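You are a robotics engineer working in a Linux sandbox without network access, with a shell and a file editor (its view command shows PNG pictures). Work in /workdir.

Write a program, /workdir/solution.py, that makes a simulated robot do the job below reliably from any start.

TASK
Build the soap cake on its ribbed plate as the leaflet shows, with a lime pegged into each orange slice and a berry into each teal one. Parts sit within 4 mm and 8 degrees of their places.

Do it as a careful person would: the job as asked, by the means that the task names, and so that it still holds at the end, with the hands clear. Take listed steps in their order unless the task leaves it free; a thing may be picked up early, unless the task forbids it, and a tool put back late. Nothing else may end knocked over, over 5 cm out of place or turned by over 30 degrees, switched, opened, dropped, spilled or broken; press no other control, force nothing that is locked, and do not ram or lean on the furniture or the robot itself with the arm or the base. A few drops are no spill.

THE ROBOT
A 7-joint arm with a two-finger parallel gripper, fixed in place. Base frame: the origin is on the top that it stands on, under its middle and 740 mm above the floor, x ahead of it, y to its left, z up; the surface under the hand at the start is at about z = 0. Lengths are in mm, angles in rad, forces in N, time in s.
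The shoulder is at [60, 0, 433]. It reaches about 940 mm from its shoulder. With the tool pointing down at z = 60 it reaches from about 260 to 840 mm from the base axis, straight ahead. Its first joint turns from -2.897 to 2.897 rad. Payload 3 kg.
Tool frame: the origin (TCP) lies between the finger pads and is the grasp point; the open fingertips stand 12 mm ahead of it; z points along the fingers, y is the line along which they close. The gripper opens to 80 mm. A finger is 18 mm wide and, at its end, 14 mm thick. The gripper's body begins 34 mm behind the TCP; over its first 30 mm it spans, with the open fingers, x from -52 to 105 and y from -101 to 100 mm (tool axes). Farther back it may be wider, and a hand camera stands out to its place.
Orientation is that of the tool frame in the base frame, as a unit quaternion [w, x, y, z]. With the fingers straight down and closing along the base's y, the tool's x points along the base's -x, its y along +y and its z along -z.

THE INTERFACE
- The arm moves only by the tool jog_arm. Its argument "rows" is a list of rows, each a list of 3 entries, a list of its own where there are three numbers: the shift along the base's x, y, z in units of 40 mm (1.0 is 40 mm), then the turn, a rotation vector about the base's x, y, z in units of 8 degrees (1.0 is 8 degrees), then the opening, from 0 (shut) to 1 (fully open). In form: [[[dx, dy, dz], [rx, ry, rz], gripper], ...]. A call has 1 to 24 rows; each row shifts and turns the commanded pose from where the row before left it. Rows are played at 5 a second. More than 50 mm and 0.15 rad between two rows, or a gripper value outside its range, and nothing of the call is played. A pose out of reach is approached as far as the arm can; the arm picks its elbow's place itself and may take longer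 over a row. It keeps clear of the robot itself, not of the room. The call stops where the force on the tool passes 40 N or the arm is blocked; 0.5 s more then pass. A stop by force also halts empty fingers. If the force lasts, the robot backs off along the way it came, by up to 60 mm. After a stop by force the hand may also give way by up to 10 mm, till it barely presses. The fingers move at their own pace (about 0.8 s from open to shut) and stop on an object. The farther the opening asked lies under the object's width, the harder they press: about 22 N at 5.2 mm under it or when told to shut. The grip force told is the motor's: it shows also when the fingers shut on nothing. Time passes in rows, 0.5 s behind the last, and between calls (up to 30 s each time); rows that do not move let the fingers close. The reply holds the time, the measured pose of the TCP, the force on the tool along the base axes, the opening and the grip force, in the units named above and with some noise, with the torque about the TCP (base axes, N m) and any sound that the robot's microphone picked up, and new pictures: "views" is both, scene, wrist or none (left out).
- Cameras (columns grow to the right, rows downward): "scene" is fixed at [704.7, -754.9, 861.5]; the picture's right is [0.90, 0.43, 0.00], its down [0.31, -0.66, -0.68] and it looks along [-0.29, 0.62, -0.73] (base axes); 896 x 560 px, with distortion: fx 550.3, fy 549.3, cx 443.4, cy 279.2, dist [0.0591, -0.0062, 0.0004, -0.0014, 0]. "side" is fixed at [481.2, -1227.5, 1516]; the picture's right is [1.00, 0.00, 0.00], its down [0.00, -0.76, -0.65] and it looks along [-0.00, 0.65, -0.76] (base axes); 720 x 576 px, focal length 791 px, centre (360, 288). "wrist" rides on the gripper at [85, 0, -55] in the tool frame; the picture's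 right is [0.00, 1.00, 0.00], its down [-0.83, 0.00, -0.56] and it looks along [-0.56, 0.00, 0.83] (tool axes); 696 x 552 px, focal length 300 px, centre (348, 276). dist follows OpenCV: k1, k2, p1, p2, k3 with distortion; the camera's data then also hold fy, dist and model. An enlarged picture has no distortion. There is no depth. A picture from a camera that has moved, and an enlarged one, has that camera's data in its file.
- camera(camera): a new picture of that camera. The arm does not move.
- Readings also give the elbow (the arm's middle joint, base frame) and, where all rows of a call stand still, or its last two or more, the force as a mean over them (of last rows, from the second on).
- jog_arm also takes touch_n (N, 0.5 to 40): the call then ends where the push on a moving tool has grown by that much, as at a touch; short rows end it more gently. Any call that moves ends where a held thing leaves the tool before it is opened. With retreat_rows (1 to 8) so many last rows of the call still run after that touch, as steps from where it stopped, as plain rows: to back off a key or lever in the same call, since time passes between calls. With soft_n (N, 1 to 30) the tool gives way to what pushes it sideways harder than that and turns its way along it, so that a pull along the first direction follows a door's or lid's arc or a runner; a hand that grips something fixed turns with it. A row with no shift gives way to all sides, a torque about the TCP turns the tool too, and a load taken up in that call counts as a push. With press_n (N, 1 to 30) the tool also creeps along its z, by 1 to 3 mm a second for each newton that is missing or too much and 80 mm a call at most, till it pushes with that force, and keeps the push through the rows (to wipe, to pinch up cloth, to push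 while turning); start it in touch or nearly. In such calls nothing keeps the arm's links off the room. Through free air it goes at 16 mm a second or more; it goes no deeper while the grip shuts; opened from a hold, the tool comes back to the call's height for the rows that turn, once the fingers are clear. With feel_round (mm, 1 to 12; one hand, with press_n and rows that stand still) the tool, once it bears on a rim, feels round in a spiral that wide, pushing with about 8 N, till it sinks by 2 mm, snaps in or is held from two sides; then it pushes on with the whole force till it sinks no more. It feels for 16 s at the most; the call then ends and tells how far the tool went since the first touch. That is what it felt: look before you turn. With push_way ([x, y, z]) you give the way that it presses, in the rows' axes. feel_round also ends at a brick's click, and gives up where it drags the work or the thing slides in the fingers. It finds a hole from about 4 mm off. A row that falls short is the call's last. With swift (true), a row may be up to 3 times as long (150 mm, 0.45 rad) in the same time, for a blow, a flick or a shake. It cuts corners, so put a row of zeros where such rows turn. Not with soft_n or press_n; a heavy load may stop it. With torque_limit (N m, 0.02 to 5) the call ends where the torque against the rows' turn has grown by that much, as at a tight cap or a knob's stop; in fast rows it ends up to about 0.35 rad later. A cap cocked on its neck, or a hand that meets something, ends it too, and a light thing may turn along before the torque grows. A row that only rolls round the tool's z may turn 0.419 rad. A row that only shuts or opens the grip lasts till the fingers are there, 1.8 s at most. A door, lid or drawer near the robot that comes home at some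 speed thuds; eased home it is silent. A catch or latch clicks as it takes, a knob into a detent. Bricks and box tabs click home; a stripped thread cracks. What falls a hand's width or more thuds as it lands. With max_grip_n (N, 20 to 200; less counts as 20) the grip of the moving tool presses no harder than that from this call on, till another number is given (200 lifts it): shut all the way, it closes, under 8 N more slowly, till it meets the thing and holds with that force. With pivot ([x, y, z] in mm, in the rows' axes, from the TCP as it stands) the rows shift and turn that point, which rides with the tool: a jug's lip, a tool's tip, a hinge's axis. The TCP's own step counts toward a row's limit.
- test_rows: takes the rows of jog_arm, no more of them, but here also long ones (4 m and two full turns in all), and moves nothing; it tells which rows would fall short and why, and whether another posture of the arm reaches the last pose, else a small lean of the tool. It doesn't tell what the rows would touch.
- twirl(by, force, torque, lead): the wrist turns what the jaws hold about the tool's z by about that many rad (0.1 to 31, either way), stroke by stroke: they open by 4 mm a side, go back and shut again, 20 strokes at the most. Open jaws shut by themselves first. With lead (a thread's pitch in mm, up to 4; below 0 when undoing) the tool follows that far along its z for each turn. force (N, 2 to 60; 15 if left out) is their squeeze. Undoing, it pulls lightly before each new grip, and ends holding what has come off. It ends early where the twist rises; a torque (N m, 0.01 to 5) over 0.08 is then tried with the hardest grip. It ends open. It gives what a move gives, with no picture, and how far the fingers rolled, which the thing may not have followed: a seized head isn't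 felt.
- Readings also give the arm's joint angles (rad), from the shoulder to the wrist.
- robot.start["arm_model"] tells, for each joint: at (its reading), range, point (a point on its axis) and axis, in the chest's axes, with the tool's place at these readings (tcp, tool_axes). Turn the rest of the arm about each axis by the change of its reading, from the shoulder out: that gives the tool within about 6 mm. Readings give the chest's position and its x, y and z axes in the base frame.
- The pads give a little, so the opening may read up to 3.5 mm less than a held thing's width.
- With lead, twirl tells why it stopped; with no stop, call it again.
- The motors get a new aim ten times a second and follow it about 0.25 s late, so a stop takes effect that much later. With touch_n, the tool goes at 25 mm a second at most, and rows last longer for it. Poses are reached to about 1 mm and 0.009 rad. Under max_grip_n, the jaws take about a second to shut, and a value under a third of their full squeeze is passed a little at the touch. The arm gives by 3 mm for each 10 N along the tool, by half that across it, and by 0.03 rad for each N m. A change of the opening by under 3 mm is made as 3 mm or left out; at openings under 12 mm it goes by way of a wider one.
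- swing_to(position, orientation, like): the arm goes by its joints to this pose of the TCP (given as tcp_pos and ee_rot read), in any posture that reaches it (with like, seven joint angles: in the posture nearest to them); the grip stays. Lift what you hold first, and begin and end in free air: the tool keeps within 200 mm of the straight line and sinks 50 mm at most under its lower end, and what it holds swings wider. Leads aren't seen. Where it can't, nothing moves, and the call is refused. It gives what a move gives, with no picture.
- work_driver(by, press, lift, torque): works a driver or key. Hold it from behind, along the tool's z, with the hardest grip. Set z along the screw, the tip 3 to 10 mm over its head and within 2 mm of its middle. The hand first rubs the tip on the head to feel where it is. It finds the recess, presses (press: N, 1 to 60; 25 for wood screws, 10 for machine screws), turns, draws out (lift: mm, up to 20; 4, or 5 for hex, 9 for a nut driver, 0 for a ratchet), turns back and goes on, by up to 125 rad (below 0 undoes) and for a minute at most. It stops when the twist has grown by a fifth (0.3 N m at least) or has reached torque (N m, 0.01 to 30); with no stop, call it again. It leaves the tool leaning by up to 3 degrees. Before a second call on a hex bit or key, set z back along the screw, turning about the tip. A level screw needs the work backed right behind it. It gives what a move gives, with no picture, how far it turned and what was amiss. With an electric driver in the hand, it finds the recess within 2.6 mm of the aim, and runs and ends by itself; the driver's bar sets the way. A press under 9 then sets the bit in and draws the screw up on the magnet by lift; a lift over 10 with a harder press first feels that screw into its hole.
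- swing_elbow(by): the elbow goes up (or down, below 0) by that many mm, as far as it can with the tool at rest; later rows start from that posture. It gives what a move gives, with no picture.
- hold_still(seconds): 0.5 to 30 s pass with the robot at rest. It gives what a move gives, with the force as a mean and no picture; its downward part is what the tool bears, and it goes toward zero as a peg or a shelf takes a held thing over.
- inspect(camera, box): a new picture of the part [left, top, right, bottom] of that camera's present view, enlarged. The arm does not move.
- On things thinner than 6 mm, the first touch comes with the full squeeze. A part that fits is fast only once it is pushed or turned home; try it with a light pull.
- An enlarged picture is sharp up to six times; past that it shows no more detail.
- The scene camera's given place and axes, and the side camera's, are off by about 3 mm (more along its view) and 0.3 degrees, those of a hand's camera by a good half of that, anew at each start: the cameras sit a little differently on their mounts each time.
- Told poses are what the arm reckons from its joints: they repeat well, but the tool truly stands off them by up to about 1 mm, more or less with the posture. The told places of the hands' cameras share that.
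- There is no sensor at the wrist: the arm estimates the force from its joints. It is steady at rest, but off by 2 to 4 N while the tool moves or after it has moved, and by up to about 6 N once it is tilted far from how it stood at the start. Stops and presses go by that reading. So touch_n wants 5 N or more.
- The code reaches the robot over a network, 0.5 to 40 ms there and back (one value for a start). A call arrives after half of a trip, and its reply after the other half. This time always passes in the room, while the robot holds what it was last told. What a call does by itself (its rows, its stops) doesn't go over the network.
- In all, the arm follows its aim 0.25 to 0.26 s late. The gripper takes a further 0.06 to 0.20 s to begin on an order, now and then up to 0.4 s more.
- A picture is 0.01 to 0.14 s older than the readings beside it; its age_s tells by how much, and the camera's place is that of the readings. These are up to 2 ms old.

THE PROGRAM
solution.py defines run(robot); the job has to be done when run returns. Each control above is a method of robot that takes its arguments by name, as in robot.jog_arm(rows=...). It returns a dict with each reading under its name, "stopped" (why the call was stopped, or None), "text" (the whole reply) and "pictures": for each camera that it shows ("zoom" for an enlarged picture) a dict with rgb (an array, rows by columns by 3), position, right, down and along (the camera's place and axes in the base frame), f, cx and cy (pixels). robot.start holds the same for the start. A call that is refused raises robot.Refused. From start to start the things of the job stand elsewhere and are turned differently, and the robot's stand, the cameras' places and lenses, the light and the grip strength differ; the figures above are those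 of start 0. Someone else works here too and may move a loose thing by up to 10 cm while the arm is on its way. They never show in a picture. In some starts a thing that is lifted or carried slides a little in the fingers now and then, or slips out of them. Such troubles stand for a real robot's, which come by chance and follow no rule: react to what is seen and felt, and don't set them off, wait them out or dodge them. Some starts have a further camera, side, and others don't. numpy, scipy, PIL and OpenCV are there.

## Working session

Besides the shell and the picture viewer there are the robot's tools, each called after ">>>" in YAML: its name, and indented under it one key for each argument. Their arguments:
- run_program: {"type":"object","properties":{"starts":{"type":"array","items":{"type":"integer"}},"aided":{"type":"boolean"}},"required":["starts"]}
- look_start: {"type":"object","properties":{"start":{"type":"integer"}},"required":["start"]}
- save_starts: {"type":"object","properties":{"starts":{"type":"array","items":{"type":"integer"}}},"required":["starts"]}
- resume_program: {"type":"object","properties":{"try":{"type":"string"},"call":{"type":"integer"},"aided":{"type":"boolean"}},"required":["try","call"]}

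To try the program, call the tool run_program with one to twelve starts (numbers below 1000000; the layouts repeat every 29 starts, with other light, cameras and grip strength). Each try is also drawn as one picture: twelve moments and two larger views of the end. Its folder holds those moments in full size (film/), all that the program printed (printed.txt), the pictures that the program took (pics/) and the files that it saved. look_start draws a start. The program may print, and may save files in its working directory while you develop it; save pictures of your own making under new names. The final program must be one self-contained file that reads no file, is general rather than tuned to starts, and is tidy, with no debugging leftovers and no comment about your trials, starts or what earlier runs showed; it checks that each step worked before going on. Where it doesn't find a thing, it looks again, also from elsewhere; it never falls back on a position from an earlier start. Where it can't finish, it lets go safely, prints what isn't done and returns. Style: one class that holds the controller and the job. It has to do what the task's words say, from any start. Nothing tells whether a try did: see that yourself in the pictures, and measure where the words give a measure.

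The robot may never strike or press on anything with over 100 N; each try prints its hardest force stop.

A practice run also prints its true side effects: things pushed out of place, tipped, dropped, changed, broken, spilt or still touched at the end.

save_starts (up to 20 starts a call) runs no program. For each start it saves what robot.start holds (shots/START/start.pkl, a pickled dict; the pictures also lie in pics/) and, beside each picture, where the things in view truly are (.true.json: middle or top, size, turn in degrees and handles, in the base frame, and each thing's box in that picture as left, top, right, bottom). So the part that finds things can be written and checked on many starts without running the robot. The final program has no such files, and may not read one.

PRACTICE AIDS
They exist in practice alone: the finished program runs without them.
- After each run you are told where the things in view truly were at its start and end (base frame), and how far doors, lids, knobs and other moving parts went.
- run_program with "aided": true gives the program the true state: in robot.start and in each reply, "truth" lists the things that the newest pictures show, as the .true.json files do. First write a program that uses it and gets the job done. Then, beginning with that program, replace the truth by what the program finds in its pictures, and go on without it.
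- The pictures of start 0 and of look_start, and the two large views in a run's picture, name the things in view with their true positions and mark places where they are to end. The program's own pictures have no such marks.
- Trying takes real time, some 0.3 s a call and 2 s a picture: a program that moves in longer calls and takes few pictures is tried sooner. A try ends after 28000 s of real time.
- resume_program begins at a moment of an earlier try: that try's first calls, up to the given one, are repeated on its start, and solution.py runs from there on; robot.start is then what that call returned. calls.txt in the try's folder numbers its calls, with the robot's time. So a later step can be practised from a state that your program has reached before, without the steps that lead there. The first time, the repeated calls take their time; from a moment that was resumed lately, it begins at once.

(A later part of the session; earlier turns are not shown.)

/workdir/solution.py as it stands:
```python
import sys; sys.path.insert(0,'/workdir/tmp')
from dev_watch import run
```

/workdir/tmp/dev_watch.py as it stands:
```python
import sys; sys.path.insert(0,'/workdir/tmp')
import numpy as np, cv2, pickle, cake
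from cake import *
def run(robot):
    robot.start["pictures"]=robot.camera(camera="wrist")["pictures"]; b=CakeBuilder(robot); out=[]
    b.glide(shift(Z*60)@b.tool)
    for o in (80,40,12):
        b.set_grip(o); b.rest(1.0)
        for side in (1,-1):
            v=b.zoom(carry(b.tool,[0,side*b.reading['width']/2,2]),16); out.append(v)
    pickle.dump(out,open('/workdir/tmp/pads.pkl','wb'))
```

```bash
cd /workdir && cat src/4_grasp.py
```

```text
# ---------------------------------------------------------------- planning grasps

def extremes(kind, axis):
    """The two spots of a part that lie farthest out along an axis."""
    along = CORNERS[kind] @ axis
    return np.array([CORNERS[kind][side * along > (side * along).max() - 0.3].mean(0) for side in (-1, 1)])


def pinches(kind):
    """Lines along which a kind can be pinched: middle, direction, width, cost and the most skew (degrees) they bear."""
    if kind in SLICES:
        lines = [((0, 0), X, 52.7, 0, 24), ((20.7, 0), Y, 59, 1, 8),
                 ((10.3, 4.3), (0.382, 0.924, 0), 54.5, 0.6, 8), ((10.3, -4.3), (0.382, -0.924, 0), 54.5, 0.6, 8)]
        levels = ((24.5, 0), (31, 0.2), (34.5, 0.5), (12, 0.6))
        return [((*place, z), axis, width, cost + extra, skew) for place, axis, width, cost, skew in lines
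                for z, extra in levels] + [((4, 0, 20), Z, 39.6, 0.3, 24)]
    if kind == "lime":
        faces = [((0, 0, 29.5), X, 12.9, 0, 64), ((0, 9, 28), X, 12.4, 1.5, 48), ((0, -9, 28), X, 12.4, 1.5, 48)]
        # From tip to tip or to the rind beside it, or from peg to rind; a lime that lies flat is not quite level.
        axes = [(slope, 1, skew) for slope in (0, 0.07, -0.07) for skew in (0, 0.2, -0.2, 0.4, -0.4)]
        axes += [(slope, 0, 1) for slope in (0, 0.1, -0.1)]
        spans = [(unit(np.array(axis)), extremes(kind, axis)) for axis in axes]
        return faces + [(ends.mean(0), axis, (ends[1] - ends[0]) @ axis, 1 + 6 * abs(axis[1] * axis[2]), 0)
                        for axis, ends in spans]
    heights, width = {"core": ((51.7, 29), 54.3), "berry": ((22.5,), 19.8), "cream": ((19,), 32)}[kind]
    lines = [((0, 0, z), axis, width, 0, 16) for z in heights for axis in ring(1, 0, 20)[:10]]
    return lines + [((0, 0, 16.5), Z, 33, 1.5, 8)] * (kind == "berry")


def skewed_pinches(kind, pose):
    """Level lines beside the pinch lines of a part as it lies; the part swivels as it is gripped along them."""
    up = pose[2, :3]
    for centre, axis, _, cost, most in pinches(kind):
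        if most and abs(up @ axis) < 0.6:
            for skew in np.arange(-most, most + 1, 8):
                line = carry(turn(up, skew * DEG), unit(axis - (up @ axis) * up))
                yield centre, line, 2 * np.abs((CORNERS[kind] - centre) @ line).max(), cost + 2 * (skew / most) ** 2, most


def grasp_table(kind, lines):
    """Grasps along lines, from every side and with various spots of the pads: the part's poses in the tool frame,
    the widths and the costs."""
    spots = lattice((-5, -2.5, 0, 2.5, 5), [0], (0, 3.5, 6, 8 if kind == "lime" else 9))
    spots = spots[(spots[:, 2] > 7) | (spots[:, 0] % 5 == 0)]
    turns = turn(Y, steps(144 if kind == "lime" else 48))[:, None] @ shift(-spots)
    holds, widths, costs = [], [], []
    for centre, axis, width, cost, bears_skew in lines:
        axis = unit(np.array(axis))
        along = unit(np.cross(np.cross(axis, X if abs(axis[2]) > 0.9 else -Z), axis))
        tools = frame(np.cross(axis, along), axis, along, centre) @ turns
        options = np.linalg.inv([tools, tools @ turn(Z, np.pi)]).reshape(-1, 4, 4)
        if kind == "lime" and not bears_skew:
            options = options[(np.abs(carry(options, extremes(kind, axis))[..., ::2]) < PAD_REACH).all((1, 2))]
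        holds.append(options)
        widths.append(np.full(len(options), float(width)))
        costs.append(cost + (length(carry(options, centre) - PAD_MIDDLE) / 7) ** 2)
    holds, widths, costs = map(np.concatenate, (holds, widths, costs))
    clear_of_body = (holds[:, 2, :3] @ CORNERS[kind].T).min(1) + holds[:, 2, 3] > -28
    return holds[clear_of_body], widths[clear_of_body], costs[clear_of_body]


GRASPS = {kind: grasp_table(kind, pinches(kind)) for kind in RECIPE}


def hand_room(ground, tools, opening, margin, stride=1):
    """How far the hand could sink before it came too near to the height map or to the robot's own body."""
    fingers, body = carry(tools, finger_points(opening, stride)), carry(tools, BODY_SKIN[::2 * stride - 1])
    room = np.minimum(headroom(ground, fingers, margin), headroom(ground, body, margin + 5) - 1) - FINGER_GAP
    return np.minimum(room, hand_body_room(tools, opening, stride))


def lean_cost(tools):
    """Grows as the hand leans, most where one finger or the camera gets low."""
    lean, slant, camera_dip = np.pi - tilt(tools), np.abs(tools[..., 2, 1]), np.maximum(-tools[..., 2, 0], 0)
    cost = (lean / (45 * DEG)) ** 2 + (slant / 0.3) ** 2 + 0.6 * camera_dip
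    return np.where((lean < 82 * DEG) & (slant < 0.43), cost, np.inf)


def drop_cost(height):
    """Grows with the height over its goal at which a part is let go."""
    height = np.maximum(height, 0)
    return 0.1 * height + (height / 6) ** 2


def rough_costs(maps, tools, widths, drop):
    """Quick costs of hand poses, infinite for those that are plainly blocked or out of reach."""
    span = carry(tools, -207 * Z) - SHOULDER
    axial = (span * tools[:, :3, 2]).sum(1)
    stretch = np.hypot(axial, np.sqrt(length(span) ** 2 - axial ** 2) - 88)
    facing = (unit(span * [1, 1, 0]) * tools[:, :3, 0]).sum(1)
    costs = lean_cost(tools) + (np.maximum(stretch - 675, 0) / 22) ** 2 + 0.05 * (1 + facing)
    costs[stretch > 714] = np.inf
    misgivings = sum(np.maximum(4 - length(carry(tools, 40 * np.eye(3)) - carry(failed, 40 * np.eye(3))).max(1) / 5, 0)
                     for failed in maps.failed)
    costs += np.where(misgivings < 7, misgivings, np.inf)
    hopeful = np.flatnonzero(np.isfinite(costs))
    for first in range(0, len(hopeful), 2000):
        batch = hopeful[first:first + 2000]
        room = hand_room(maps.low, tools[batch], np.broadcast_to(widths, costs.shape)[batch] + 6, 1, 7)
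        costs[batch[room < -drop]] = np.inf
    return costs


def way_out(maps, tool, opening, load, slants):
    """The shift from a pose to a hover over it: straight up or, beside the stand, slanting away. None if blocked."""
    points = hand_points(opening, load)
    lift = max(HOVER, TRAVEL_GAP - headroom(maps.high, carry(tool, points), TRAVEL_MARGIN))
    aside = unit(np.cross(tool[:3, 1], Z))
    for slant in slants:
        way = lift * (Z + slant * aside * np.sign(aside @ (tool[:3, 3] - SHOULDER)))
        tools = shift(np.linspace(0.01, 1, 12)[:, None] * way) @ tool
        path = carry(tools[1:], points)
        if hand_body_room(tools, opening).min() < 0 or body_room(path).min() < BODY_GAP:
            continue
        if not slant or (headroom(maps.low, path, 3).min() > FINGER_GAP
                         and headroom(maps.high, path[-1], TRAVEL_MARGIN) > 4):
            return way
    return None


def approach(maps, tool, width, load, drop, slants=(0,)):
    """How the hand comes down to a pose, or to within a drop of it; None if it cannot."""
    options = []
    for cost, margin, gap in ((0, 7, 26), (0.15, 6, 14), (0.5, 4, 10), (1.0, 2, 8), (2.0, 1, 6)):
        opening = min(width + gap, 80)
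        raised = max(-hand_room(maps.low, tool, np.array([width, opening]), margin).min(), 0)
        # A slanted pair of fingers needs a wider opening to pass the part.
        needed = 5 + 2 * (12 - load[:, 2].min()) * abs(tool[2, 1] / tool[2, 2])
        if raised <= drop and opening - width >= needed:
            options.append((cost + drop_cost(raised), opening, raised))
    if not options:
        return None
    cost, opening, raised = min(options)
    tool = shift(Z * raised) @ tool
    joints = best_posture(maps.low, tool, maps.near)
    way = None if joints is None else way_out(maps, tool, opening, load, slants)
    hover = None if way is None else best_posture(maps.high, shift(way) @ tool, joints, 3.0)
    if hover is None or np.abs(hover - joints).max() > 0.7:
        return None
    return Record(tool=tool, opening=opening, raised=raised, way=way, hover=hover,
                  cost=cost + 0.5 * awkwardness(joints) + length(way[:2]) / way[2])


def make_goals(poses, drop, give=0.0, floor=-np.inf):
    """Poses for a part, the height and the lean at which it may be let go, and the level of a top under the fingers."""
    return Record(poses=poses, drop=drop, give=give, floor=floor)


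def tippings(goals):
    """The angles by which a part may be off its goal about the pinch line when it is let go, and their costs."""
    shares = np.linspace(-1, 1, 7) if goals.give else np.zeros(1)
    return shares * goals.give, 2 * shares ** 2


def delivery_options(maps, kind, hold, width, goals):
    """The most promising poses in which a held part could be let go, each with a quick cost."""
    angles, extras = tippings(goals)
    poses = goals.poses @ turn(hold[1, :3], angles)[:, None]
    lowest = (poses[..., 2, :3] @ CORNERS[kind].T).min(-1)
    poses = (shift((lowest[len(angles) // 2] - lowest)[..., None] * Z) @ poses).reshape(-1, 4, 4)
    costs = rough_costs(maps, poses @ np.linalg.inv(hold), width, goals.drop) + np.repeat(extras, len(goals.poses))
    return [(poses[index], costs[index]) for index in np.argsort(costs)[:24] if np.isfinite(costs[index])]


def best_delivery(maps, kind, hold, width, goals, options=None):
    """The cheapest approach that brings a held part to one of the goals, or None."""
    best = None
    for pose, cost in options or delivery_options(maps, kind, hold, width, goals):
        if best and cost > best.cost - 0.1:
            break
        option = approach(maps, pose @ np.linalg.inv(hold), width, carry(hold, CORNERS[kind]), goals.drop)
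        if option and (best is None or option.cost + cost < best.cost):
            best = Record(**{**vars(option), "cost": option.cost + cost}, goal=pose)
    return best


def best_pick(maps, kind, pose, goals, rough=False):
    """The cheapest approach to a part with a grasp that can also bring it to one of the goals, or None."""
    lines = list(skewed_pinches(kind, pose))
    if not len(goals.poses) or rough and not lines:
        return None
    holds, widths, costs = grasp_table(kind, lines) if rough else GRASPS[kind]
    tools, (angles, extras) = pose @ np.linalg.inv(holds), tippings(goals)
    ends = goals.poses[0] @ turn(holds[:, 1, :3], angles[:, None]) @ np.linalg.inv(holds)
    raised = goals.floor + FINGER_GAP - ends[..., 2, 3] + np.abs(ends[..., 2, :3]) @ (9, 0, 12)
    later = np.where(raised <= goals.drop, lean_cost(ends) + drop_cost(raised) + extras[:, None], np.inf).min(0)
    usable = np.isfinite(later + lean_cost(tools))
    holds, widths, tools, later = holds[usable], widths[usable], tools[usable], later[usable]
    costs = costs[usable] + rough_costs(maps, tools, widths, 0)
    best, patience = None, 400
    for index in np.argsort(costs + later)[:np.isfinite(costs).sum()]:
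        if patience < 0 or best and costs[index] + later[index] > best.cost - 0.3:
            break
        roomy = hand_room(maps.low, tools[index], widths[index] + 6, 1) >= 0
        options = roomy and delivery_options(maps, kind, holds[index], widths[index], goals)
        pick = options and approach(maps, tools[index], widths[index], carry(holds[index], CORNERS[kind]), 0, SLANTS)
        delivery = pick and best_delivery(maps, kind, holds[index], widths[index], goals, options)
        patience -= (1 if options else 0.1) * (10 if best else 1)
        if delivery and (best is None or costs[index] + pick.cost + delivery.cost < best.cost):
            best = Record(**{**vars(pick), "cost": costs[index] + pick.cost + delivery.cost},
                          hold=holds[index], width=widths[index], goals=goals, delivery=delivery, rough=rough)
    return best


def free_spots(ground):
    """A few places on the mat, within easy reach and with the most room round them."""
    level = ground.height[::5, ::5]
    places = ground.origin + 5 * np.moveaxis(np.indices(level.shape), 0, -1)
    flat, room = (5 * cv2.distanceTransform(mask.astype(np.uint8), cv2.DIST_L2, 5)
                  for mask in (level == MAT_TOP, level <= MAT_TOP))
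    score = np.minimum(room, 130) - 0.5 * np.maximum(np.abs(length(places - SHOULDER[:2]) - 470) - 100, 0)
    score[flat < 42] = -np.inf
    spots = []
    while len(spots) < 3 and np.isfinite(score.max()):
        spots.append(np.r_[places.reshape(-1, 2)[score.argmax()], MAT_TOP])
        score[length(places - spots[-1][:2]) < 70] = -np.inf
    return np.array(spots).reshape(-1, 3)


def resting_goals(kind, rest, spots, give=0.0):
    """Goals for a part that is to rest in a given way on one of the spots, with several headings."""
    lying = rest @ shift(-MIDDLE[kind])
    lying = shift(-Z * carry(lying, CORNERS[kind])[:, 2].min()) @ lying
    poses = (shift(spots)[:, None] @ turn(Z, steps(8)) @ lying).reshape(-1, 4, 4)
    return make_goals(poses, TABLE_DROP, give)


def table_goals(maps, kind, most_tilt):
    """Goals for laying a part on the mat, the most upright first; a lying one may be let go at a lean."""
    spots = free_spots(maps.low)
    for rest in RESTS[kind]:
        for roll in steps(10 if kind in ROUND and tilt(rest) > 0 else 2 if kind == "lime" else 1):
            if tilt(rest) < most_tilt:
                yield resting_goals(kind, rest @ turn(Z, roll), spots, TABLE_GIVE * (abs(rest[0, 2]) > 0.5))


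def variants(kind, pose):
    """The poses in which a part looks the same as in the given one."""
    return pose @ turn(Z, steps(36 if kind in ROUND else 2 if kind == "lime" else 1))


def sits_in(part, slot):
    return (part.kind == slot.kind and length(middle(part.kind, part.pose) - middle(slot.kind, slot.pose)) < 3
            and tilt(part.pose) < 6 * DEG
            and (variants(slot.kind, slot.pose)[:, :3, 0] @ part.pose[:3, 0]).max() > np.cos(6 * DEG))


def is_vacant(ground, slot):
    body = SHAPES[slot.kind][0]
    inner = np.concatenate([body * [share, share, 1] for share in (0.1, 0.35, 0.6, 0.8)])
    return headroom(ground, carry(slot.pose, inner), 0) > -6
```

```bash
cd /workdir && cat src/5_robot.py
```

```text
# ---------------------------------------------------------------- the controller

class CakeBuilder:
    """Drives the arm and does the job. A RuntimeError is a setback: the step is given up and planned anew."""

    def __init__(self, robot):
        self.robot, self.reading = robot, robot.start
        self.command = 80.0
        self.gains, self.correction = 1.0, np.eye(4)
        self.mount = np.linalg.inv(self.tool) @ make_view(robot.start["pictures"]["wrist"]).told
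        self.plate = self.mat = self.leaflet = self.furniture = self.load = None
        self.parts, self.slots, self.failed = [], [], []
        self.searches, self.unsure = 0, False

    # ------------------------------------------------------------ moving

    @property
    def tool(self):
        w, x, y, z = self.reading["ee_rot"]
        return frame(*Rotation.from_quat([x, y, z, w]).as_matrix().T, self.reading["tcp_pos"])

    @property
    def joints(self):
        return np.array(self.reading["joint angles"])

    def rest(self, seconds=0.5):
        self.reading = self.robot.hold_still(seconds=seconds)

        self.command = float(np.clip(opening, 0, 80))
        self.reading = self.robot.jog_arm(rows=[[[0, 0, 0], [0, 0, 0], self.command / 80]], max_grip_n=GRIP_FORCE)

    def rows_to(self, goal, step):
        move, twist = goal[:3, 3] - self.tool[:3, 3], turn_between(self.tool, goal)
        count = int(np.ceil(max(length(move) / step, length(twist) / 0.1, 1)))
        return [[(move / count / 40).tolist(), (twist / count / (8 * DEG)).tolist(), self.command / 80]] * count

    def glide(self, goal, step=30.0, **guard):
        """Moves straight to a pose by so many mm a row. False if the move was stopped on the way."""
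        rows = self.rows_to(goal, step)
        for first in range(0, len(rows), 24):
            self.reading = self.robot.jog_arm(rows=rows[first:first + 24], **guard)
            if self.reading["stopped"]:
                return False
        return True

    def swing(self, joints):
        """Goes to a posture in short stretches, so that the arm keeps to the way that was checked."""
        count = int(np.ceil(max((np.abs(joints - self.joints) / [1, 1, 1, 1, 1.3, 1.3, 2]).max(), 0.1)))
        for stretch in np.linspace(self.joints, joints, 4 * count + 1)[1:].reshape(count, 4, 7):
            tools = arm_frames(stretch)[2]
            x, y, z, w = Rotation.from_matrix(tools[-1, :3, :3]).as_quat()
            try:
                self.reading = self.robot.swing_to(position=tools[-1, :3, 3].tolist(), orientation=[w, x, y, z],
                                                   like=stretch[-1].tolist())
            except self.robot.Refused:
                all(self.glide(tool) for tool in tools)
            if self.reading["stopped"]:
                raise RuntimeError(self.reading["stopped"])
            if length((self.tool - tools[-1])[:3, 3]) > 10 or length(turn_between(self.tool, tools[-1])) > 0.1:
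                raise RuntimeError("the arm falls short of its way")

    def ground(self, without=()):
        """Height map of the furniture and the known parts."""
        return with_parts(self.furniture, besides(self.parts, without))

    def airspace(self):
        """Height map that the travelling arm stays over: it also clears the stand and parts not yet found."""
        ground = self.ground()
        np.maximum(ground.height, TRAVEL_FLOOR, out=ground.height)
        paint(ground, lattice(*STAND_BOXES[0]))
        return ground

    def carried_points(self):
        return hand_points(self.reading["width"], carry(self.load.hold, CORNERS[self.load.kind]) if self.load else [])

    def travel(self, joints):
        """Rises clear of everything on the table, then swings to a posture by a way that stays clear."""
        ground, points = self.airspace(), self.carried_points()
        lift = TRAVEL_GAP - headroom(ground, carry(self.tool, points), TRAVEL_MARGIN)
        if lift > 3 and not self.glide(shift(Z * min(lift, 300)) @ self.tool) and self.load:
            raise RuntimeError(self.reading["stopped"])
        way = clear_way(ground, self.joints, joints, points)
        if way is None:
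            raise RuntimeError("no clear way for the arm")
        for waypoint in way:
            self.swing(waypoint)

    # ------------------------------------------------------------ looking

    def view_of(self, reply, name):
        view = make_view(reply["pictures"][name], self.gains)
        view.camera, view.tool = view.told @ self.correction, view.told @ np.linalg.inv(self.mount)
        view.opening = self.reading["width"]
        return view

    def look(self):
        return self.view_of(self.robot.camera(camera="wrist"), "wrist")

    def zoom(self, place, half):
        """An enlarged view of so many mm round a place, or None if the place is out of the picture."""
        wrist = self.robot.start["pictures"]["wrist"]
        size = np.array(wrist["rgb"].shape[1::-1])
        local = carry(np.linalg.inv(self.tool @ self.mount @ self.correction), place)
        pixel = local[:2] / max(local[2], 1) * wrist["f"] + [wrist["cx"], wrist["cy"]]
        if (pixel < 12).any() or (pixel > size - 12).any():
            return None
        reach = np.clip(wrist["f"] * half * length(local) / local[2] ** 2 / size[1], 1 / 12, 1 / 2) * size
        pixel = np.clip(pixel, reach, size - reach)
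        box = np.r_[pixel - reach, pixel + reach].astype(int).tolist()
        return self.view_of(self.robot.inspect(camera="wrist", box=box), "zoom")

    def tour(self, target, count, distance, elevations=(45, 60, 75), spread=0.7):
        """Brings the camera to rest at up to count places round a target, spread apart, yielding at each."""
        ground, sight = self.airspace(), self.ground()
        azimuth, elevation, lean = lattice(steps(16), np.array(elevations) * DEG, (-0.3, 0, 0.3)).T
        cameras = (shift(target) @ turn(Z, azimuth) @ turn(Y, np.pi / 2 - elevation) @ shift(Z * distance)
                   @ turn(Y, -lean) @ turn(X, np.pi) @ turn(Z, np.pi / 2))
        tools, ways = cameras @ np.linalg.inv(self.mount), unit(cameras[:, :3, 3] - target)
        costs = 0.5 * (np.pi - tilt(tools)) + 0.3 * np.abs(lean)
        costs += [0 if in_sight(sight, target, eye) else 3 for eye in cameras[:, :3, 3]]
        costs[headroom(ground, carry(tools, self.carried_points()[::3]), TRAVEL_MARGIN) < 2 * TRAVEL_GAP] = np.inf
        apart, failures = np.full(len(tools), spread), 0
        while count and failures < 4:
            turning = np.arccos(np.clip(((tools[:, :3, :3] * self.tool[:3, :3]).sum((1, 2)) - 1) / 2, -1, 1))
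            total = costs - 3 * apart + 0.1 * turning + length(tools[:, :3, 3] - self.tool[:3, 3]) / 2000
            best = total.argmin()
            if not np.isfinite(total[best]):
                return
            costs[best], joints = np.inf, best_posture(ground, tools[best], self.joints)
            if joints is None or awkwardness(joints) > 2.5:
                continue
            try:
                self.travel(joints)
            except RuntimeError:
                failures += 1
                continue
            self.rest()
            yield
            apart, count = np.minimum(apart, np.arccos(np.clip(ways @ ways[best], -1, 1))), count - 1

    # ------------------------------------------------------------ surveying the table

    def locate_plate(self):
        """The plate's rough place, from the fixed cameras and the hand's, which looks round if need be."""
        views = [make_view(picture) for picture in self.robot.start["pictures"].values()]
        self.furniture = blank_ground((0, 0), LEAFLET_TOP)
        centre = find_plate(views)
        for bearing in (0, 1, -1, 2, -2):
            if centre is None:
                for _ in self.tour(carry(turn(Z, bearing), 420 * X), 1, 480, (80,)):
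                    centre = find_plate(views + [self.look()])
        if centre is None:
            raise RuntimeError("the plate is not to be seen")
        return centre

    def survey(self):
        """Finds the furniture, calibrates the hand camera on the plate and lays out the cake's places."""
        centre = self.locate_plate()
        wide, close = [], []
        for _ in self.tour(centre + Z * RIB_TOP, 4, 460, (68, 75), 0.6):
            wide.append(self.look())
            close.append(self.zoom(centre + Z * RIB_TOP, 130))
        centre = find_plate(wide) if len(wide) > 1 else None
        if centre is None:
            raise RuntimeError("the hand camera does not find the plate")
        self.gains = 205 / plate_colour(close, centre)
        for view in wide + close:
            view.image = np.minimum(view.image * self.gains, 255).astype(np.uint8)
        self.correction, centre = calibrate(close, centre)
        self.map_furniture(wide, centre)
        close += [self.zoom(centre + Z * RIB_TOP, 110) for _ in self.tour(centre + Z * RIB_TOP, 3, 230, (55, 70), 1.1)]
        self.correction, centre = calibrate(close, centre)
        self.map_furniture(wide, centre)
        heading = rib_heading(close, centre)
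        along_mat = np.arctan2(self.mat[1, 0], self.mat[0, 0])
        self.plate = shift(centre) @ turn(Z, heading + np.pi / 4 * np.round((along_mat - heading) / (np.pi / 4)))
        self.slots = cake_slots(self.plate)
        self.study(self.new_spots(wide, 0))

    def map_furniture(self, views, centre):
        """Puts the mat, the board, the plate, the leaflet and the wall behind it on the height map."""
        for view in views:
            view.camera = view.told @ self.correction
        dark = top_view(views, [-brightness(view) for view in views], centre, 560, 2, MAT_TOP)
        self.mat = find_rectangle(dark, MAT_SIZE, centre, 72)
        wood = top_view(views, [colour_mask(view, "wood") for view in views], centre, 560, 2, BOARD_TOP)
        on_mat = (np.abs(carry(np.linalg.inv(self.mat), wood.plane)[..., :2]) < np.array(MAT_SIZE) / 2).all(-1)
        thickest = cv2.GaussianBlur(wood.value * on_mat, (0, 0), 25).argmax()
        board = find_rectangle(wood, BOARD_SIZE, wood.plane.reshape(-1, 3)[thickest] * [1, 1, 0], 48)
        self.leaflet, sheet = leaflet_pieces(views)
        self.furniture = blank_ground(centre, 0)
        for piece in sheet + [carry(self.mat, slab(MAT_SIZE, MAT_TOP)), carry(board, slab(BOARD_SIZE, BOARD_TOP))]:
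            paint(self.furniture, piece)
        paint(self.furniture, centre + SHAPES["plate"][0])

    def known(self, kind):
        return [part for part in self.parts if part.kind == kind]

    def missing(self, kind):
        return sum(slot.kind == kind for slot in self.slots) - len(self.known(kind))

    def forget(self, part):
        self.parts = besides(self.parts, [part])

    def new_spots(self, views, spare):
        """Patches of the missing parts' colours that no known part accounts for."""
        spots = []
        for kind in filter(self.missing, RECIPE):
            places = find_spots([blanked(view, self.known(kind)) for view in views], kind, self.plate[:3, 3])
            places = [place for place in places if length(place - SHOULDER) < 1000 and self.leaflet @ [*place, 1] > 4]
            spots += [Record(kind=kind, place=place, views=[]) for place in places[:self.missing(kind) + spare]]
        return spots

    def study(self, spots):
        """Takes enlarged views of spots from several sides and adds the parts recognised there."""
        pending = list(spots)
        while pending:
            first = min(pending, key=lambda spot: sum(min(length(spot.place - s.place), 250) for s in pending))
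            sight = self.ground()
            for _ in self.tour(first.place, 3, 300):
                eye = (self.tool @ self.mount)[:3, 3]
                for spot in pending:
                    if spot is first or worth_a_view(spot, eye, sight):
                        view = self.zoom(spot.place, REACH[spot.kind] + 25)
                        if view and not behind_hand(view, spot.place + skin([(-15, 15)] * 3, 15)).any():
                            spot.views.append(view)
            pending = [spot for spot in pending if spot is not first and not well_seen(spot)]
        for spot in spots:
            if len(spot.views) > 1 and self.missing(spot.kind):
                views = [blanked(view, self.known(spot.kind)) for view in spot.views]
                pose, support = recognise(views, spot.kind, spot.place)
                if support > 0.45:
                    self.parts.append(Record(kind=spot.kind, pose=pose))

    def search(self, place):
        """Looks round a place, from three sides, for the parts that are missing."""
        elevations = ((62, 76), (48, 62), (70, 85))[self.searches % 3]
        self.searches += 1
        views = [self.look() for _ in self.tour(place * [1, 1, 0] + 25 * Z, 3, 400, elevations, 0.6)]
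        if len(views) > 1:
            self.study(self.new_spots(views, 1))
```

```bash
cd /workdir && cat src/6_job.py src/9_run.py; cat tmp/sim.py; cat tmp/p6.py; cat tmp/p7.py
```

```text
    # ------------------------------------------------------------ choosing the next move

    def part_in(self, slot):
        return next((part for part in self.parts if sits_in(part, slot)), None)

    def empty_slots(self):
        return sorted((slot for slot in self.slots if not self.part_in(slot)), key=lambda slot: RECIPE.index(slot.kind))

    def loose_parts(self):
        return besides(self.parts, [self.part_in(slot) for slot in self.slots])

    def maps(self, without=()):
        return Record(low=self.ground(without), high=self.airspace(), near=self.joints, failed=self.failed)

    def cake_goals(self, maps, kind, pose):
        """Goals on the cake for a part that is due, the best kind first."""
        empty = self.empty_slots()
        vacant = [slot for slot in empty if is_vacant(maps.low, slot)]
        slots = [slot for slot in vacant if slot.kind == kind == empty[0].kind]
        if not slots:
            return
        poses = np.concatenate([variants(kind, slot.pose) for slot in slots])
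        if kind not in TOPPINGS:
            yield from (make_goals(poses, drop) for drop in (0, 8))
            return
        floor = poses[:, 2, 3].min() + PEG_LENGTH
        yield make_goals(poses, 5, 0, floor)
        if kind != "lime" or pose[2, 3] > floor - 20 and tilt(pose) < 30 * DEG:
            yield make_goals(poses, PEG_DROP, PEG_GIVE, floor)
            return
        # A lime that can only be held by its tips goes crosswise into a hole and is set right with a second grasp.
        for slots in (slots, [slot for slot in vacant if slot.kind == "berry"]):
            poses = np.reshape([slot.pose @ turn(Z, steps(24)) for slot in slots], (-1, 4, 4))
            yield make_goals(poses, PEG_DROP, PEG_GIVE, floor)

    def plan_onto_cake(self, part, maps):
        picks = (best_pick(maps, part.kind, part.pose, goals) for goals in self.cake_goals(maps, part.kind, part.pose))
        return next(filter(None, picks), None)

    def plan_regrasp(self, part, maps):
        """A pick that lays a part on the mat so that the next grasp can finish it, or at least more upright."""
        kind, spots = part.kind, free_spots(maps.low)
        for rest in RESTS[kind]:
            goals = resting_goals(kind, rest, spots)
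            if tilt(rest) < tilt(part.pose) + 15 * DEG and best_pick(maps, kind, part.pose, goals):
                sequels = [self.plan_onto_cake(Record(kind=kind, pose=pose), maps) for pose in goals.poses[:16]]
                costs = np.array([sequel.cost if sequel else np.inf for sequel in sequels])
                goals.poses = goals.poses[:16][costs < costs.min() + 1.5]
                pick = best_pick(maps, kind, part.pose, goals)
                if pick:
                    return pick
        lower = table_goals(maps, kind, tilt(part.pose) - 20 * DEG)
        return next(filter(None, (best_pick(maps, kind, part.pose, goals) for goals in lower)), None)

    def plan_set_aside(self, part, maps):
        """A pick that moves a part, lying as it does, to a free spot."""
        spots = free_spots(maps.low)
        spots = spots[length(spots - part.pose[:3, 3]) > 60]
        goals = resting_goals(part.kind, shift(-part.pose[:3, 3]) @ part.pose, spots)
        return next(filter(None, (best_pick(maps, part.kind, part.pose, goals, rough) for rough in (False, True))), None)

    def in_the_way(self, part):
        """The loose or later parts that keep the hand from a part, or that part from its place."""
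        settled = [other for other in besides(self.parts, self.loose_parts())
                   if RECIPE.index(other.kind) <= RECIPE.index(part.kind)]
        maps = self.maps(besides(self.parts, settled))
        pick = self.plan_onto_cake(part, maps) or self.plan_set_aside(part, maps)
        if not pick:
            return []
        load, void = carry(pick.hold, CORNERS[part.kind]), blank_ground(part.pose[:3, 3], -1000)
        points = np.r_[carry(pick.tool, hand_points(pick.opening, [])),
                       carry(pick.delivery.tool, hand_points(pick.delivery.opening, np.r_[load, (load + load.mean(0)) / 2]))]
        return [other for other in besides(self.parts, settled + [part])
                if headroom(with_parts(void, [other]), points, 4) < FINGER_GAP]

    def attempts(self, due):
        """Planners with their parts: straight onto the cake, else for a regrasp, else out of the way."""
        lying = [part for part in due if part.kind in TOPPINGS and tilt(part.pose) > 60 * DEG]
        for part in due:
            yield self.plan_onto_cake, part
            if not besides([part], lying):
                yield self.plan_regrasp, part
        yield from ((self.plan_regrasp, part) for part in besides(due, lying))
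        yield from ((self.plan_set_aside, other) for part in due for other in self.in_the_way(part))
        yield from ((self.plan_set_aside, part) for part in due)

    def next_pick(self):
        """The part to take next and how. Awkward parts go first, while there is a choice of places."""
        kind = self.empty_slots()[0].kind
        due = sorted((part for part in self.loose_parts() if part.kind == kind),
                     key=lambda part: (part.pose[2, 3] < 45, -round(tilt(part.pose), 1), -length(part.pose[:2, 3])))
        for planner, part in self.attempts(due):
            plan = planner(part, self.maps([part]))
            if plan:
                return part, plan
        self.failed, self.parts = [], besides(self.parts, due)
        self.study([Record(kind=kind, place=middle(kind, part.pose), views=[]) for part in due])
        raise RuntimeError(f"no grasp for any {kind} part")

    # ------------------------------------------------------------ picking and placing

    def fit_closely(self, kind, pose, information, slack):
        """Fits a part to one enlarged view. Returns its pose and the fit's support."""
        view = self.zoom(middle(kind, pose), REACH[kind] + 18)
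        return fit([view], kind, pose, information, slack) if view else (pose, 0.0)

    def check_reach(self, tool):
        if "would fall short" in self.robot.test_rows(rows=self.rows_to(tool, 40)[:24])["text"]:
            self.failed.append(tool)
            raise RuntimeError("the arm cannot go straight down here")

    def descend(self, tool, stages, way=Z):
        """Goes down to a pose in stages of (height over it, mm a row). Returns how far over it the hand ends."""
        for height, step in stages:
            if not self.glide(shift(way * height / way[2]) @ tool, step, touch_n=TOUCH_FORCE):
                break
        return self.tool[2, 3] - tool[2, 3]

    def withdraw(self, way):
        self.glide(shift(way) @ self.tool, 12)

    def hover(self, plan):
        try:
            self.travel(plan.hover)
        except RuntimeError:
            if not self.reading["stopped"]:
                self.failed.append(plan.tool)
            raise

    def pick(self, part, plan):
        """Looks at a part from above, takes it and lifts it."""
        self.set_grip(plan.opening)
        self.hover(plan)
        self.rest()
        pose, support = self.fit_closely(part.kind, part.pose, trust([5, 5, 0.3, 0.3, 0.3, 10]), 6.0)
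        if support < 0.4:
            self.forget(part)
            self.search(part.pose[:3, 3])
            raise RuntimeError(f"a {part.kind} part is not where it was")
        moved, part.pose = length(middle(part.kind, pose) - middle(part.kind, part.pose)), pose
        tool = pose @ np.linalg.inv(plan.hold)
        if moved > 3 or length(turn_between(tool, plan.tool)) > 8 * DEG and part.kind not in ROUND:
            raise RuntimeError(f"a {part.kind} part has shifted")
        self.check_reach(tool)
        short = self.descend(tool, ((35, 5), (6, 3), (0, 1.5)), plan.way)
        if short < 2.5:
            self.set_grip(0)
        self.forget(part)
        width = self.reading["width"]
        if short >= 2.5 or width < EMPTY_WIDTH or abs(width + 1.5 - plan.width) > 4 and not plan.rough:
            self.failed.append(tool)
            self.set_grip(plan.opening)
            self.withdraw(plan.way)
            self.search(pose[:3, 3])
            raise RuntimeError(f"the fingers missed a {part.kind} part")
        hold = np.linalg.inv(self.tool) @ pose
        hold[1, 3] = plan.hold[1, 3]
        self.load = Record(kind=part.kind, hold=hold, width=plan.width, gauge=width, rough=plan.rough, tries=0,
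                           goals=[Record(**{**vars(plan.goals), "drop": plan.goals.drop + 1.5})])
        self.withdraw(plan.way)
        self.check_load()

    def check_load(self):
        """Measures how the load lies in the fingers, or searches for it if it has slipped out."""
        load = self.load
        self.rest()
        if abs(self.reading["width"] - load.gauge) > 1.5:
            self.rest(2.0)
        load.gauge = self.reading["width"]
        if load.gauge < EMPTY_WIDTH:
            self.load, place = None, self.tool[:3, 3]
            self.unsure |= length((self.tool - self.plate)[:2, 3]) < 180
            self.set_grip(80)
            self.search(place)
            raise RuntimeError(f"a {load.kind} part slipped out of the fingers")
        pose = self.tool @ load.hold
        view = None if load.rough else self.zoom(middle(load.kind, pose), REACH[load.kind] + 18)
        if view:
            load.hold = np.linalg.inv(view.tool) @ fit_in_hand(view, load.kind, view.tool @ load.hold)

    def deliver(self):
        """Carries the load to where it was picked for or, failing that, to a free spot, and lets go of it there."""
        load, maps = self.load, self.maps()
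        load.tries += 1
        options = chain(load.goals if load.tries < 4 else [], table_goals(maps, load.kind, np.pi))
        plan = next(filter(None, (best_delivery(maps, load.kind, load.hold, load.width, goals) for goals in options)),
                    None)
        if plan is None:
            raise RuntimeError(f"no place to put a {load.kind} part")
        planned = load.hold
        try:
            self.hover(plan)
        finally:
            self.check_load()
        if distance_between(load.kind, planned, load.hold) > 4:
            raise RuntimeError(f"a {load.kind} part slid in the fingers")
        goal = plan.goal
        slot = min(self.slots, key=lambda slot: length((slot.pose - goal)[:3, 3]))
        slot = slot if length((slot.pose - goal)[:3, 3]) < 9 else None
        if slot and slot.base:
            self.measure_hole(slot, [view for view in [self.zoom(carry(slot.pose, Z * PEG_LENGTH), 25)] if view], 0.3)
            goal[:3, 3] = slot.pose[:3, 3]
        self.lower(goal, plan.raised, maps.low, NUDGES[load.kind in TOPPINGS] if slot else [(0, 0)])
        self.set_grip(plan.opening)
        self.load = None
        self.withdraw(Z * HOVER)
        self.rest()
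        if slot:
            self.confirm(load.kind, goal)
        else:
            self.study([Record(kind=load.kind, place=middle(load.kind, goal), views=[])])

    def lower(self, goal, raised, ground, nudges):
        """Sets the load gently into its seat; where it meets an edge, it is lifted and tried a little aside."""
        load = self.load
        entry = max(-headroom(ground, carry(goal, CORNERS[load.kind]), 4), raised)
        axes = goal if load.kind in SLICES else upright_axes(self.tool)
        self.check_reach(shift(Z * raised) @ goal @ np.linalg.inv(load.hold))
        for nudge in nudges:
            tool = shift(axes[:3, :2] @ nudge) @ goal @ np.linalg.inv(load.hold)
            stages = [(height, step) for height, step in ((entry + 9, 5), (entry + 3, 2))
                      if height < self.tool[2, 3] - tool[2, 3] + 1]
            short = self.descend(tool, stages + [(raised or -0.7, 1.5)])
            seated = short < (max(9.5, raised + 1.1) if load.kind in TOPPINGS else raised + 1.6)
            seated |= nudge is nudges[-1] and short < 5
            if seated and abs(self.reading["width"] - load.gauge) < 1.5:
                return
            self.withdraw(Z * 4)
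            self.check_load()
        self.failed.append(tool)
        self.unsure = True
        self.withdraw(Z * HOVER)
        raise RuntimeError(f"a {load.kind} part does not go into its place")

    # ------------------------------------------------------------ checking the work

    def confirm(self, kind, pose):
        """Looks whether the part that was let go is in its slot; if it is not, searches for it."""
        place = pose[:3, 3]
        if kind in HOLES:
            hole = carry(pose, HOLES[kind])
            seen = locate_hole([view for view in [self.zoom(hole, 30)] if view], hole, (3, 3, 0.1))
            pose = None if seen is None else shift(seen - hole) @ pose
        else:
            upright = shift(place) @ turn(Z, np.arctan2(pose[1, 0], pose[0, 0]))
            pose, support = self.fit_closely(kind, upright, trust([1, 1, 1, 2, 2, 10]), 4.0)
            pose = pose if support > 0.4 else None
        self.unsure |= pose is None or kind == "core" or len(self.empty_slots()) == 1
        if pose is None:
            self.search(place)
            raise RuntimeError(f"a {kind} part is not in its place")
        self.parts.append(Record(kind=kind, pose=pose))

    def measure_hole(self, slot, views, height_doubt):
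        """Moves a topping's place, and the part under it, to the hole that the views show. False if they show none."""
        base = self.part_in(slot.base)
        hole = carry(base.pose, HOLES[base.kind])
        seen = locate_hole(views, hole, (3, 3, height_doubt))
        if seen is not None:
            base.pose, slot.pose[:3, 3] = shift(seen - hole) @ base.pose, seen - Z * PEG_LENGTH
        return seen is not None

    def inspect(self):
        """Looks the cake over from three sides, measuring the open holes and the toppings."""
        centre, count = carry(self.plate, Z * (PLATE_FLOOR + SLICE_HEIGHT)), len(self.parts)
        views = [view for view in (self.zoom(centre, 95) for _ in self.tour(centre, 3, 220, (58, 72), 1.0)) if view]
        if len(views) < 2:
            raise RuntimeError("the cake cannot be looked over")
        self.unsure = False
        for part in self.parts:
            if part.kind in TOPPINGS and length((part.pose - self.plate)[:2, 3]) < 80:
                part.pose, support = fit(views, part.kind, part.pose, trust([3, 3, 3, 4, 4, 10]), 4.0)
                if support < 0.35:
                    self.forget(part)
        ground = self.ground()
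        for slot in self.slots:
            if slot.base and self.part_in(slot.base) and is_vacant(ground, slot) and not self.measure_hole(slot, views, 1):
                self.forget(self.part_in(slot.base))
        if len(self.parts) < count:
            self.search(centre)

    # ------------------------------------------------------------ the job

    def step(self):
        """Does the one thing that the state of the work calls for. True once the cake is complete."""
        if self.load:
            return self.deliver()
        if not self.slots:
            return self.survey()
        empty = self.empty_slots()
        due = empty[0].kind if empty else None
        lost = [kind for kind in RECIPE if self.missing(kind)]
        if self.unsure:
            return self.inspect()
        if lost and (self.searches == 0 or due in lost and all(part.kind != due for part in self.loose_parts())):
            places = carry(self.mat, [(0, 0, 0), (280, 0, 0), (-280, 0, 0), (0, 200, 0), (0, -200, 0)])
            self.search(places[self.searches % len(places)])
            if any(self.missing(kind) for kind in lost):
                raise RuntimeError(f"not found yet: {', '.join(filter(self.missing, RECIPE))}")
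        elif empty:
            self.pick(*self.next_pick())
        return not empty

    def let_go(self):
        """Puts a load down where that is safe, else straight below, and lifts the hand clear."""
        for _ in range(2):
            if self.load:
                self.load.goals = []
                with suppress(RuntimeError):
                    self.deliver()
        if self.load:
            self.glide(shift(-Z * self.tool[2, 3]) @ self.tool, 1.5, touch_n=TOUCH_FORCE)
            self.set_grip(self.reading["width"] + 12)
        self.withdraw(Z * HOVER)

    def build(self):
        """Works step by step until the cake is complete, or until many steps have brought it no further."""
        idle, fewest = 0, np.inf
        while idle < MOST_IDLE_STEPS:
            try:
                if self.step():
                    print("The cake is complete.")
                    return
            except (RuntimeError, ValueError, self.robot.Refused) as setback:
                print(f"Setback: {setback}.")
            idle += 1
            if self.slots and len(self.empty_slots()) < fewest:
                idle, fewest = 0, len(self.empty_slots())
        self.let_go()
        print("Not done:", ", ".join(slot.kind for slot in self.empty_slots()) or "the cake could not be checked")

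def run(robot):
    CakeBuilder(robot).build()
"""offline plan simulation from the first saved state of a layout (tmp/states/N.pkl -> path)"""
from st import *
import os,time,re
def first_state(s):
    fs=[f for f in glob.glob('/workdir/runs/*/dbg/*_state.pkl') if int(re.search(r'start(\d+)',f)[1])==s]
    best=None
    for run in sorted({f.split('/')[3][:3] for f in fs})[::-1]:
        n=min(int(os.path.basename(f)[:3]) for f in fs if f.split('/')[3][:3]==run); b=state(run,s,n)
        if best is None or len(b.parts)>len(best.parts): best=b
    return best
def desc(T): return f"lean {180-np.degrees(tilt(T)):.0f} cam {np.degrees(np.arcsin(np.clip(T[2,0],-1,1))):.0f} sl {np.degrees(np.arcsin(T[2,1])):.0f}"
def simulate(s,b,thr=5):
    T0=time.time(); n=0; idle=0; b.study=lambda spots:None; b.failed=[]; rng=np.random.default_rng(s)
    while b.empty_slots() and idle<7:
        n+=1; t0=time.time(); k=b.empty_slots()[0].kind; due=[p for p in b.loose_parts() if p.kind==k]
        if not due:
            sl=b.empty_slots()[0]; print('   missing',sl.kind); b.parts.append(Record(kind=sl.kind,pose=sl.pose)); continue
        try: part,pick=b.next_pick()
        except RuntimeError as e:
            print('   FAIL',e,[(middle(k,p.pose).round(),int(np.degrees(tilt(p.pose)))) for p in due],f'{time.time()-t0:.0f}s'); continue
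        b.forget(part); d=pick.delivery; new=Record(kind=part.kind,pose=d.goal)
        oncake=length((d.goal-b.plate)[:2,3])<70
        if tilt(d.goal)>.01:
            r=min(RESTS[part.kind],key=lambda r:abs(tilt(r)-tilt(d.goal))); up=d.goal[2,:3]; cands=(r@turn(Z,steps(72 if part.kind in ROUND else 2)))[:,2,:3]; want=cands[(cands@up).argmax()]
            ax=np.cross(want,up); new.pose=d.goal@turn(unit(ax),np.arcsin(length(ax)))
            if not oncake: new.pose[2,3]+=MAT_TOP-carry(new.pose,CORNERS[part.kind])[:,2].min()
        cake=any(sits_in(new,sl) for sl in b.slots); idle=0 if cake else idle+1
        if not oncake: new.pose=turned_in_place(part.kind,new.pose,Z*rng.normal()*.1)
        if pick.cost>thr or not cake or time.time()-t0>10:
            print(f"   {part.kind} {middle(part.kind,part.pose).round()} t{np.degrees(tilt(part.pose)):.0f} c{pick.cost:.1f} {"ROUGH " if pick.rough else ""}w{pick.width:.0f}/{pick.opening:.0f} [{desc(pick.tool)}] -> {'cake' if oncake else d.goal[:2,3].round()} t{np.degrees(tilt(d.goal)):.0f} [{desc(d.tool)}] up {d.raised:.1f} {time.time()-t0:.0f}s".replace('. ',' ').replace('.]',']').replace(' sl 0','').replace(' sl -0',''))
        b.parts.append(new); b.reading['joint angles']=d.hover
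    print(s,'moves',n,'left',len(b.empty_slots()),round(time.time()-T0),'s',flush=True)
if __name__=='__main__':
    for s in map(int,sys.argv[1:]): simulate(s,first_state(s))
from sim import *
ims=[]
for s in map(int,sys.argv[1:]):
    b=first_state(s)
    for sl in b.slots:
        if not sl.base:
            c=[p for p in b.loose_parts() if p.kind==sl.kind]
            if c: c[0].pose=sl.pose
    for part in [p for p in b.loose_parts() if p.kind=='lime' and tilt(p.pose)>1]:
        pose=part.pose; c=middle('lime',pose)
        print(s,c,'tips z',carry(pose,[[0,23,13],[0,-23,13]])[:,2],'t',np.degrees(tilt(pose)))
        g=b.ground(); i,j=(c[:2]-g.origin).astype(int); im=cv2.applyColorMap(np.clip(g.height[i-110:i+110,j-110:j+110]*5,0,255).astype(np.uint8),cv2.COLORMAP_TURBO)[::-1,::-1,::-1]; ims.append(cv2.resize(im,(440,440),interpolation=0))
        for name,maps in (('all',b.maps([part])),('bare',b.maps(b.loose_parts()))):
            for rough in (0,1):
                holds,widths,costs=grasp_table('lime',skewed_pinches('lime',pose)) if rough else GRASPS['lime']
                tools=pose@np.linalg.inv(holds); sel=np.flatnonzero(np.isfinite(lean_cost(tools))&(tilt(tools)>2.3))
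                room=np.concatenate([hand_room(maps.low,tools[q],widths[q]+8,2,2) for q in np.array_split(sel,40)])
                print('  ',name,rough,{int(w):round(float(room[np.round(widths[sel])==w].max()),1) for w in np.unique(np.round(widths[sel]))})
        print('  onto',bool(b.plan_onto_cake(part,b.maps([part]))),'aside',bool(b.plan_set_aside(part,b.maps([part]))),'blockers',[p.kind for p in b.in_the_way(part)])
sheet(ims,3)
from sim import *
s=int(sys.argv[1]); b=first_state(s)
for sl in b.slots:
    if not sl.base:
        c=[p for p in b.loose_parts() if p.kind==sl.kind]
        if c: c[0].pose=sl.pose
part=[p for p in b.loose_parts() if p.kind=='lime' and tilt(p.pose)>1][0]; pose=part.pose; maps=b.maps([part])
holds,widths,costs=grasp_table('lime',skewed_pinches('lime',pose)); tools=pose@np.linalg.inv(holds)
sel=np.flatnonzero(np.isfinite(lean_cost(tools))&(tilt(tools)>2.3))
room=np.concatenate([hand_room(maps.low,tools[q],widths[q]+8,2,1) for q in np.array_split(sel,40)]); sel=sel[room>0]; print(len(sel))
rc=rough_costs(maps,tools[sel],widths[sel],0); print('rough ok',np.isfinite(rc).sum())
for i in sel[:400:20]:
    T=tools[i]; print(desc(T),f'w{widths[i]:.1f}',[round(float(hand_room(maps.low,T,widths[i]+g,2)),1) for g in (0,6,8)],best_posture(maps.low,T,maps.near) is not None,approach(maps,T,widths[i],carry(holds[i],CORNERS['lime']),0,SLANTS) is not None)
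```

```bash
cd /workdir && cp tmp/cake.py solution.py && python -c "import solution" && echo ok
```

```text
ok
```

>>> run_program:
  starts: [34]

```text
start 34: the program ran to its end; ended at 803 s after 649 calls; force stops 0; side effects: none; picture: runs/021_start34/film.png
truly, at the start (base frame, mm): lemongrass soap slice middle [474.0, 481.0, 20.0], turned -108.0 degrees; pegged soap lime middle [235.0, -86.0, 25.0], turned 26.0 degrees; mint soap slice middle [703.0, 401.0, 29.0], turned -142.0 degrees; soap berry middle [234.0, 3.0, 26.0], turned -29.0 degrees; lemongrass soap slice middle [776.0, 200.0, 29.0], turned 22.0 degrees; pegged soap lime middle [269.0, 48.0, 25.0], turned -179.0 degrees; mint soap slice middle [766.0, 448.0, 29.0], turned -127.0 degrees; soap berry middle [506.0, -58.0, 26.0], turned -89.0 degrees; lemongrass soap slice middle [823.0, 315.0, 29.0], turned 166.0 degrees; pegged soap lime middle [362.0, -52.0, 29.0], turned -135.0 degrees; mint soap slice middle [737.0, 116.0, 29.0], turned -152.0 degrees; soap berry middle [414.0, -226.0, 26.0], turned 105.0 degrees; lemongrass soap slice middle [638.0, 217.0, 29.0], turned 135.0 degrees; pegged soap lime middle [546.0, -24.0, 25.0], turned -134.0 degrees; mint soap slice middle [703.0, 292.0, 29.0], turned -41.0 degrees; soap berry middle [649.0, 22.0, 26.0], turned 51.0 degrees
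truly, at the end (base frame, mm): lemongrass soap slice middle [460.0, 82.0, 45.0], turned -136.0 degrees; pegged soap lime middle [460.0, 164.0, 69.0], turned 45.0 degrees; mint soap slice middle [501.0, 178.0, 45.0], turned 90.0 degrees; soap berry middle [500.0, 63.0, 70.0], turned -82.0 degrees; lemongrass soap slice middle [462.0, 162.0, 45.0], turned 135.0 degrees; pegged soap lime middle [541.0, 80.0, 69.0], turned 45.0 degrees; mint soap slice middle [557.0, 121.0, 45.0], turned 0.0 degrees; soap berry middle [560.0, 122.0, 70.0], turned -76.0 degrees; lemongrass soap slice middle [539.0, 82.0, 45.0], turned -45.0 degrees; pegged soap lime middle [458.0, 80.0, 69.0], turned -45.0 degrees; mint soap slice middle [444.0, 122.0, 45.0], turned 180.0 degrees; soap berry middle [501.0, 180.0, 70.0], turned -6.0 degrees; lemongrass soap slice middle [540.0, 161.0, 45.0], turned 45.0 degrees; pegged soap lime middle [542.0, 163.0, 69.0], turned -45.0 degrees; mint soap slice middle [500.0, 66.0, 45.0], turned -90.0 degrees; soap berry middle [442.0, 123.0, 70.0], turned 108.0 degrees
Setback: the fingers missed a berry part.
Setback: a berry part slid in the fingers.
The cake is complete.
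```

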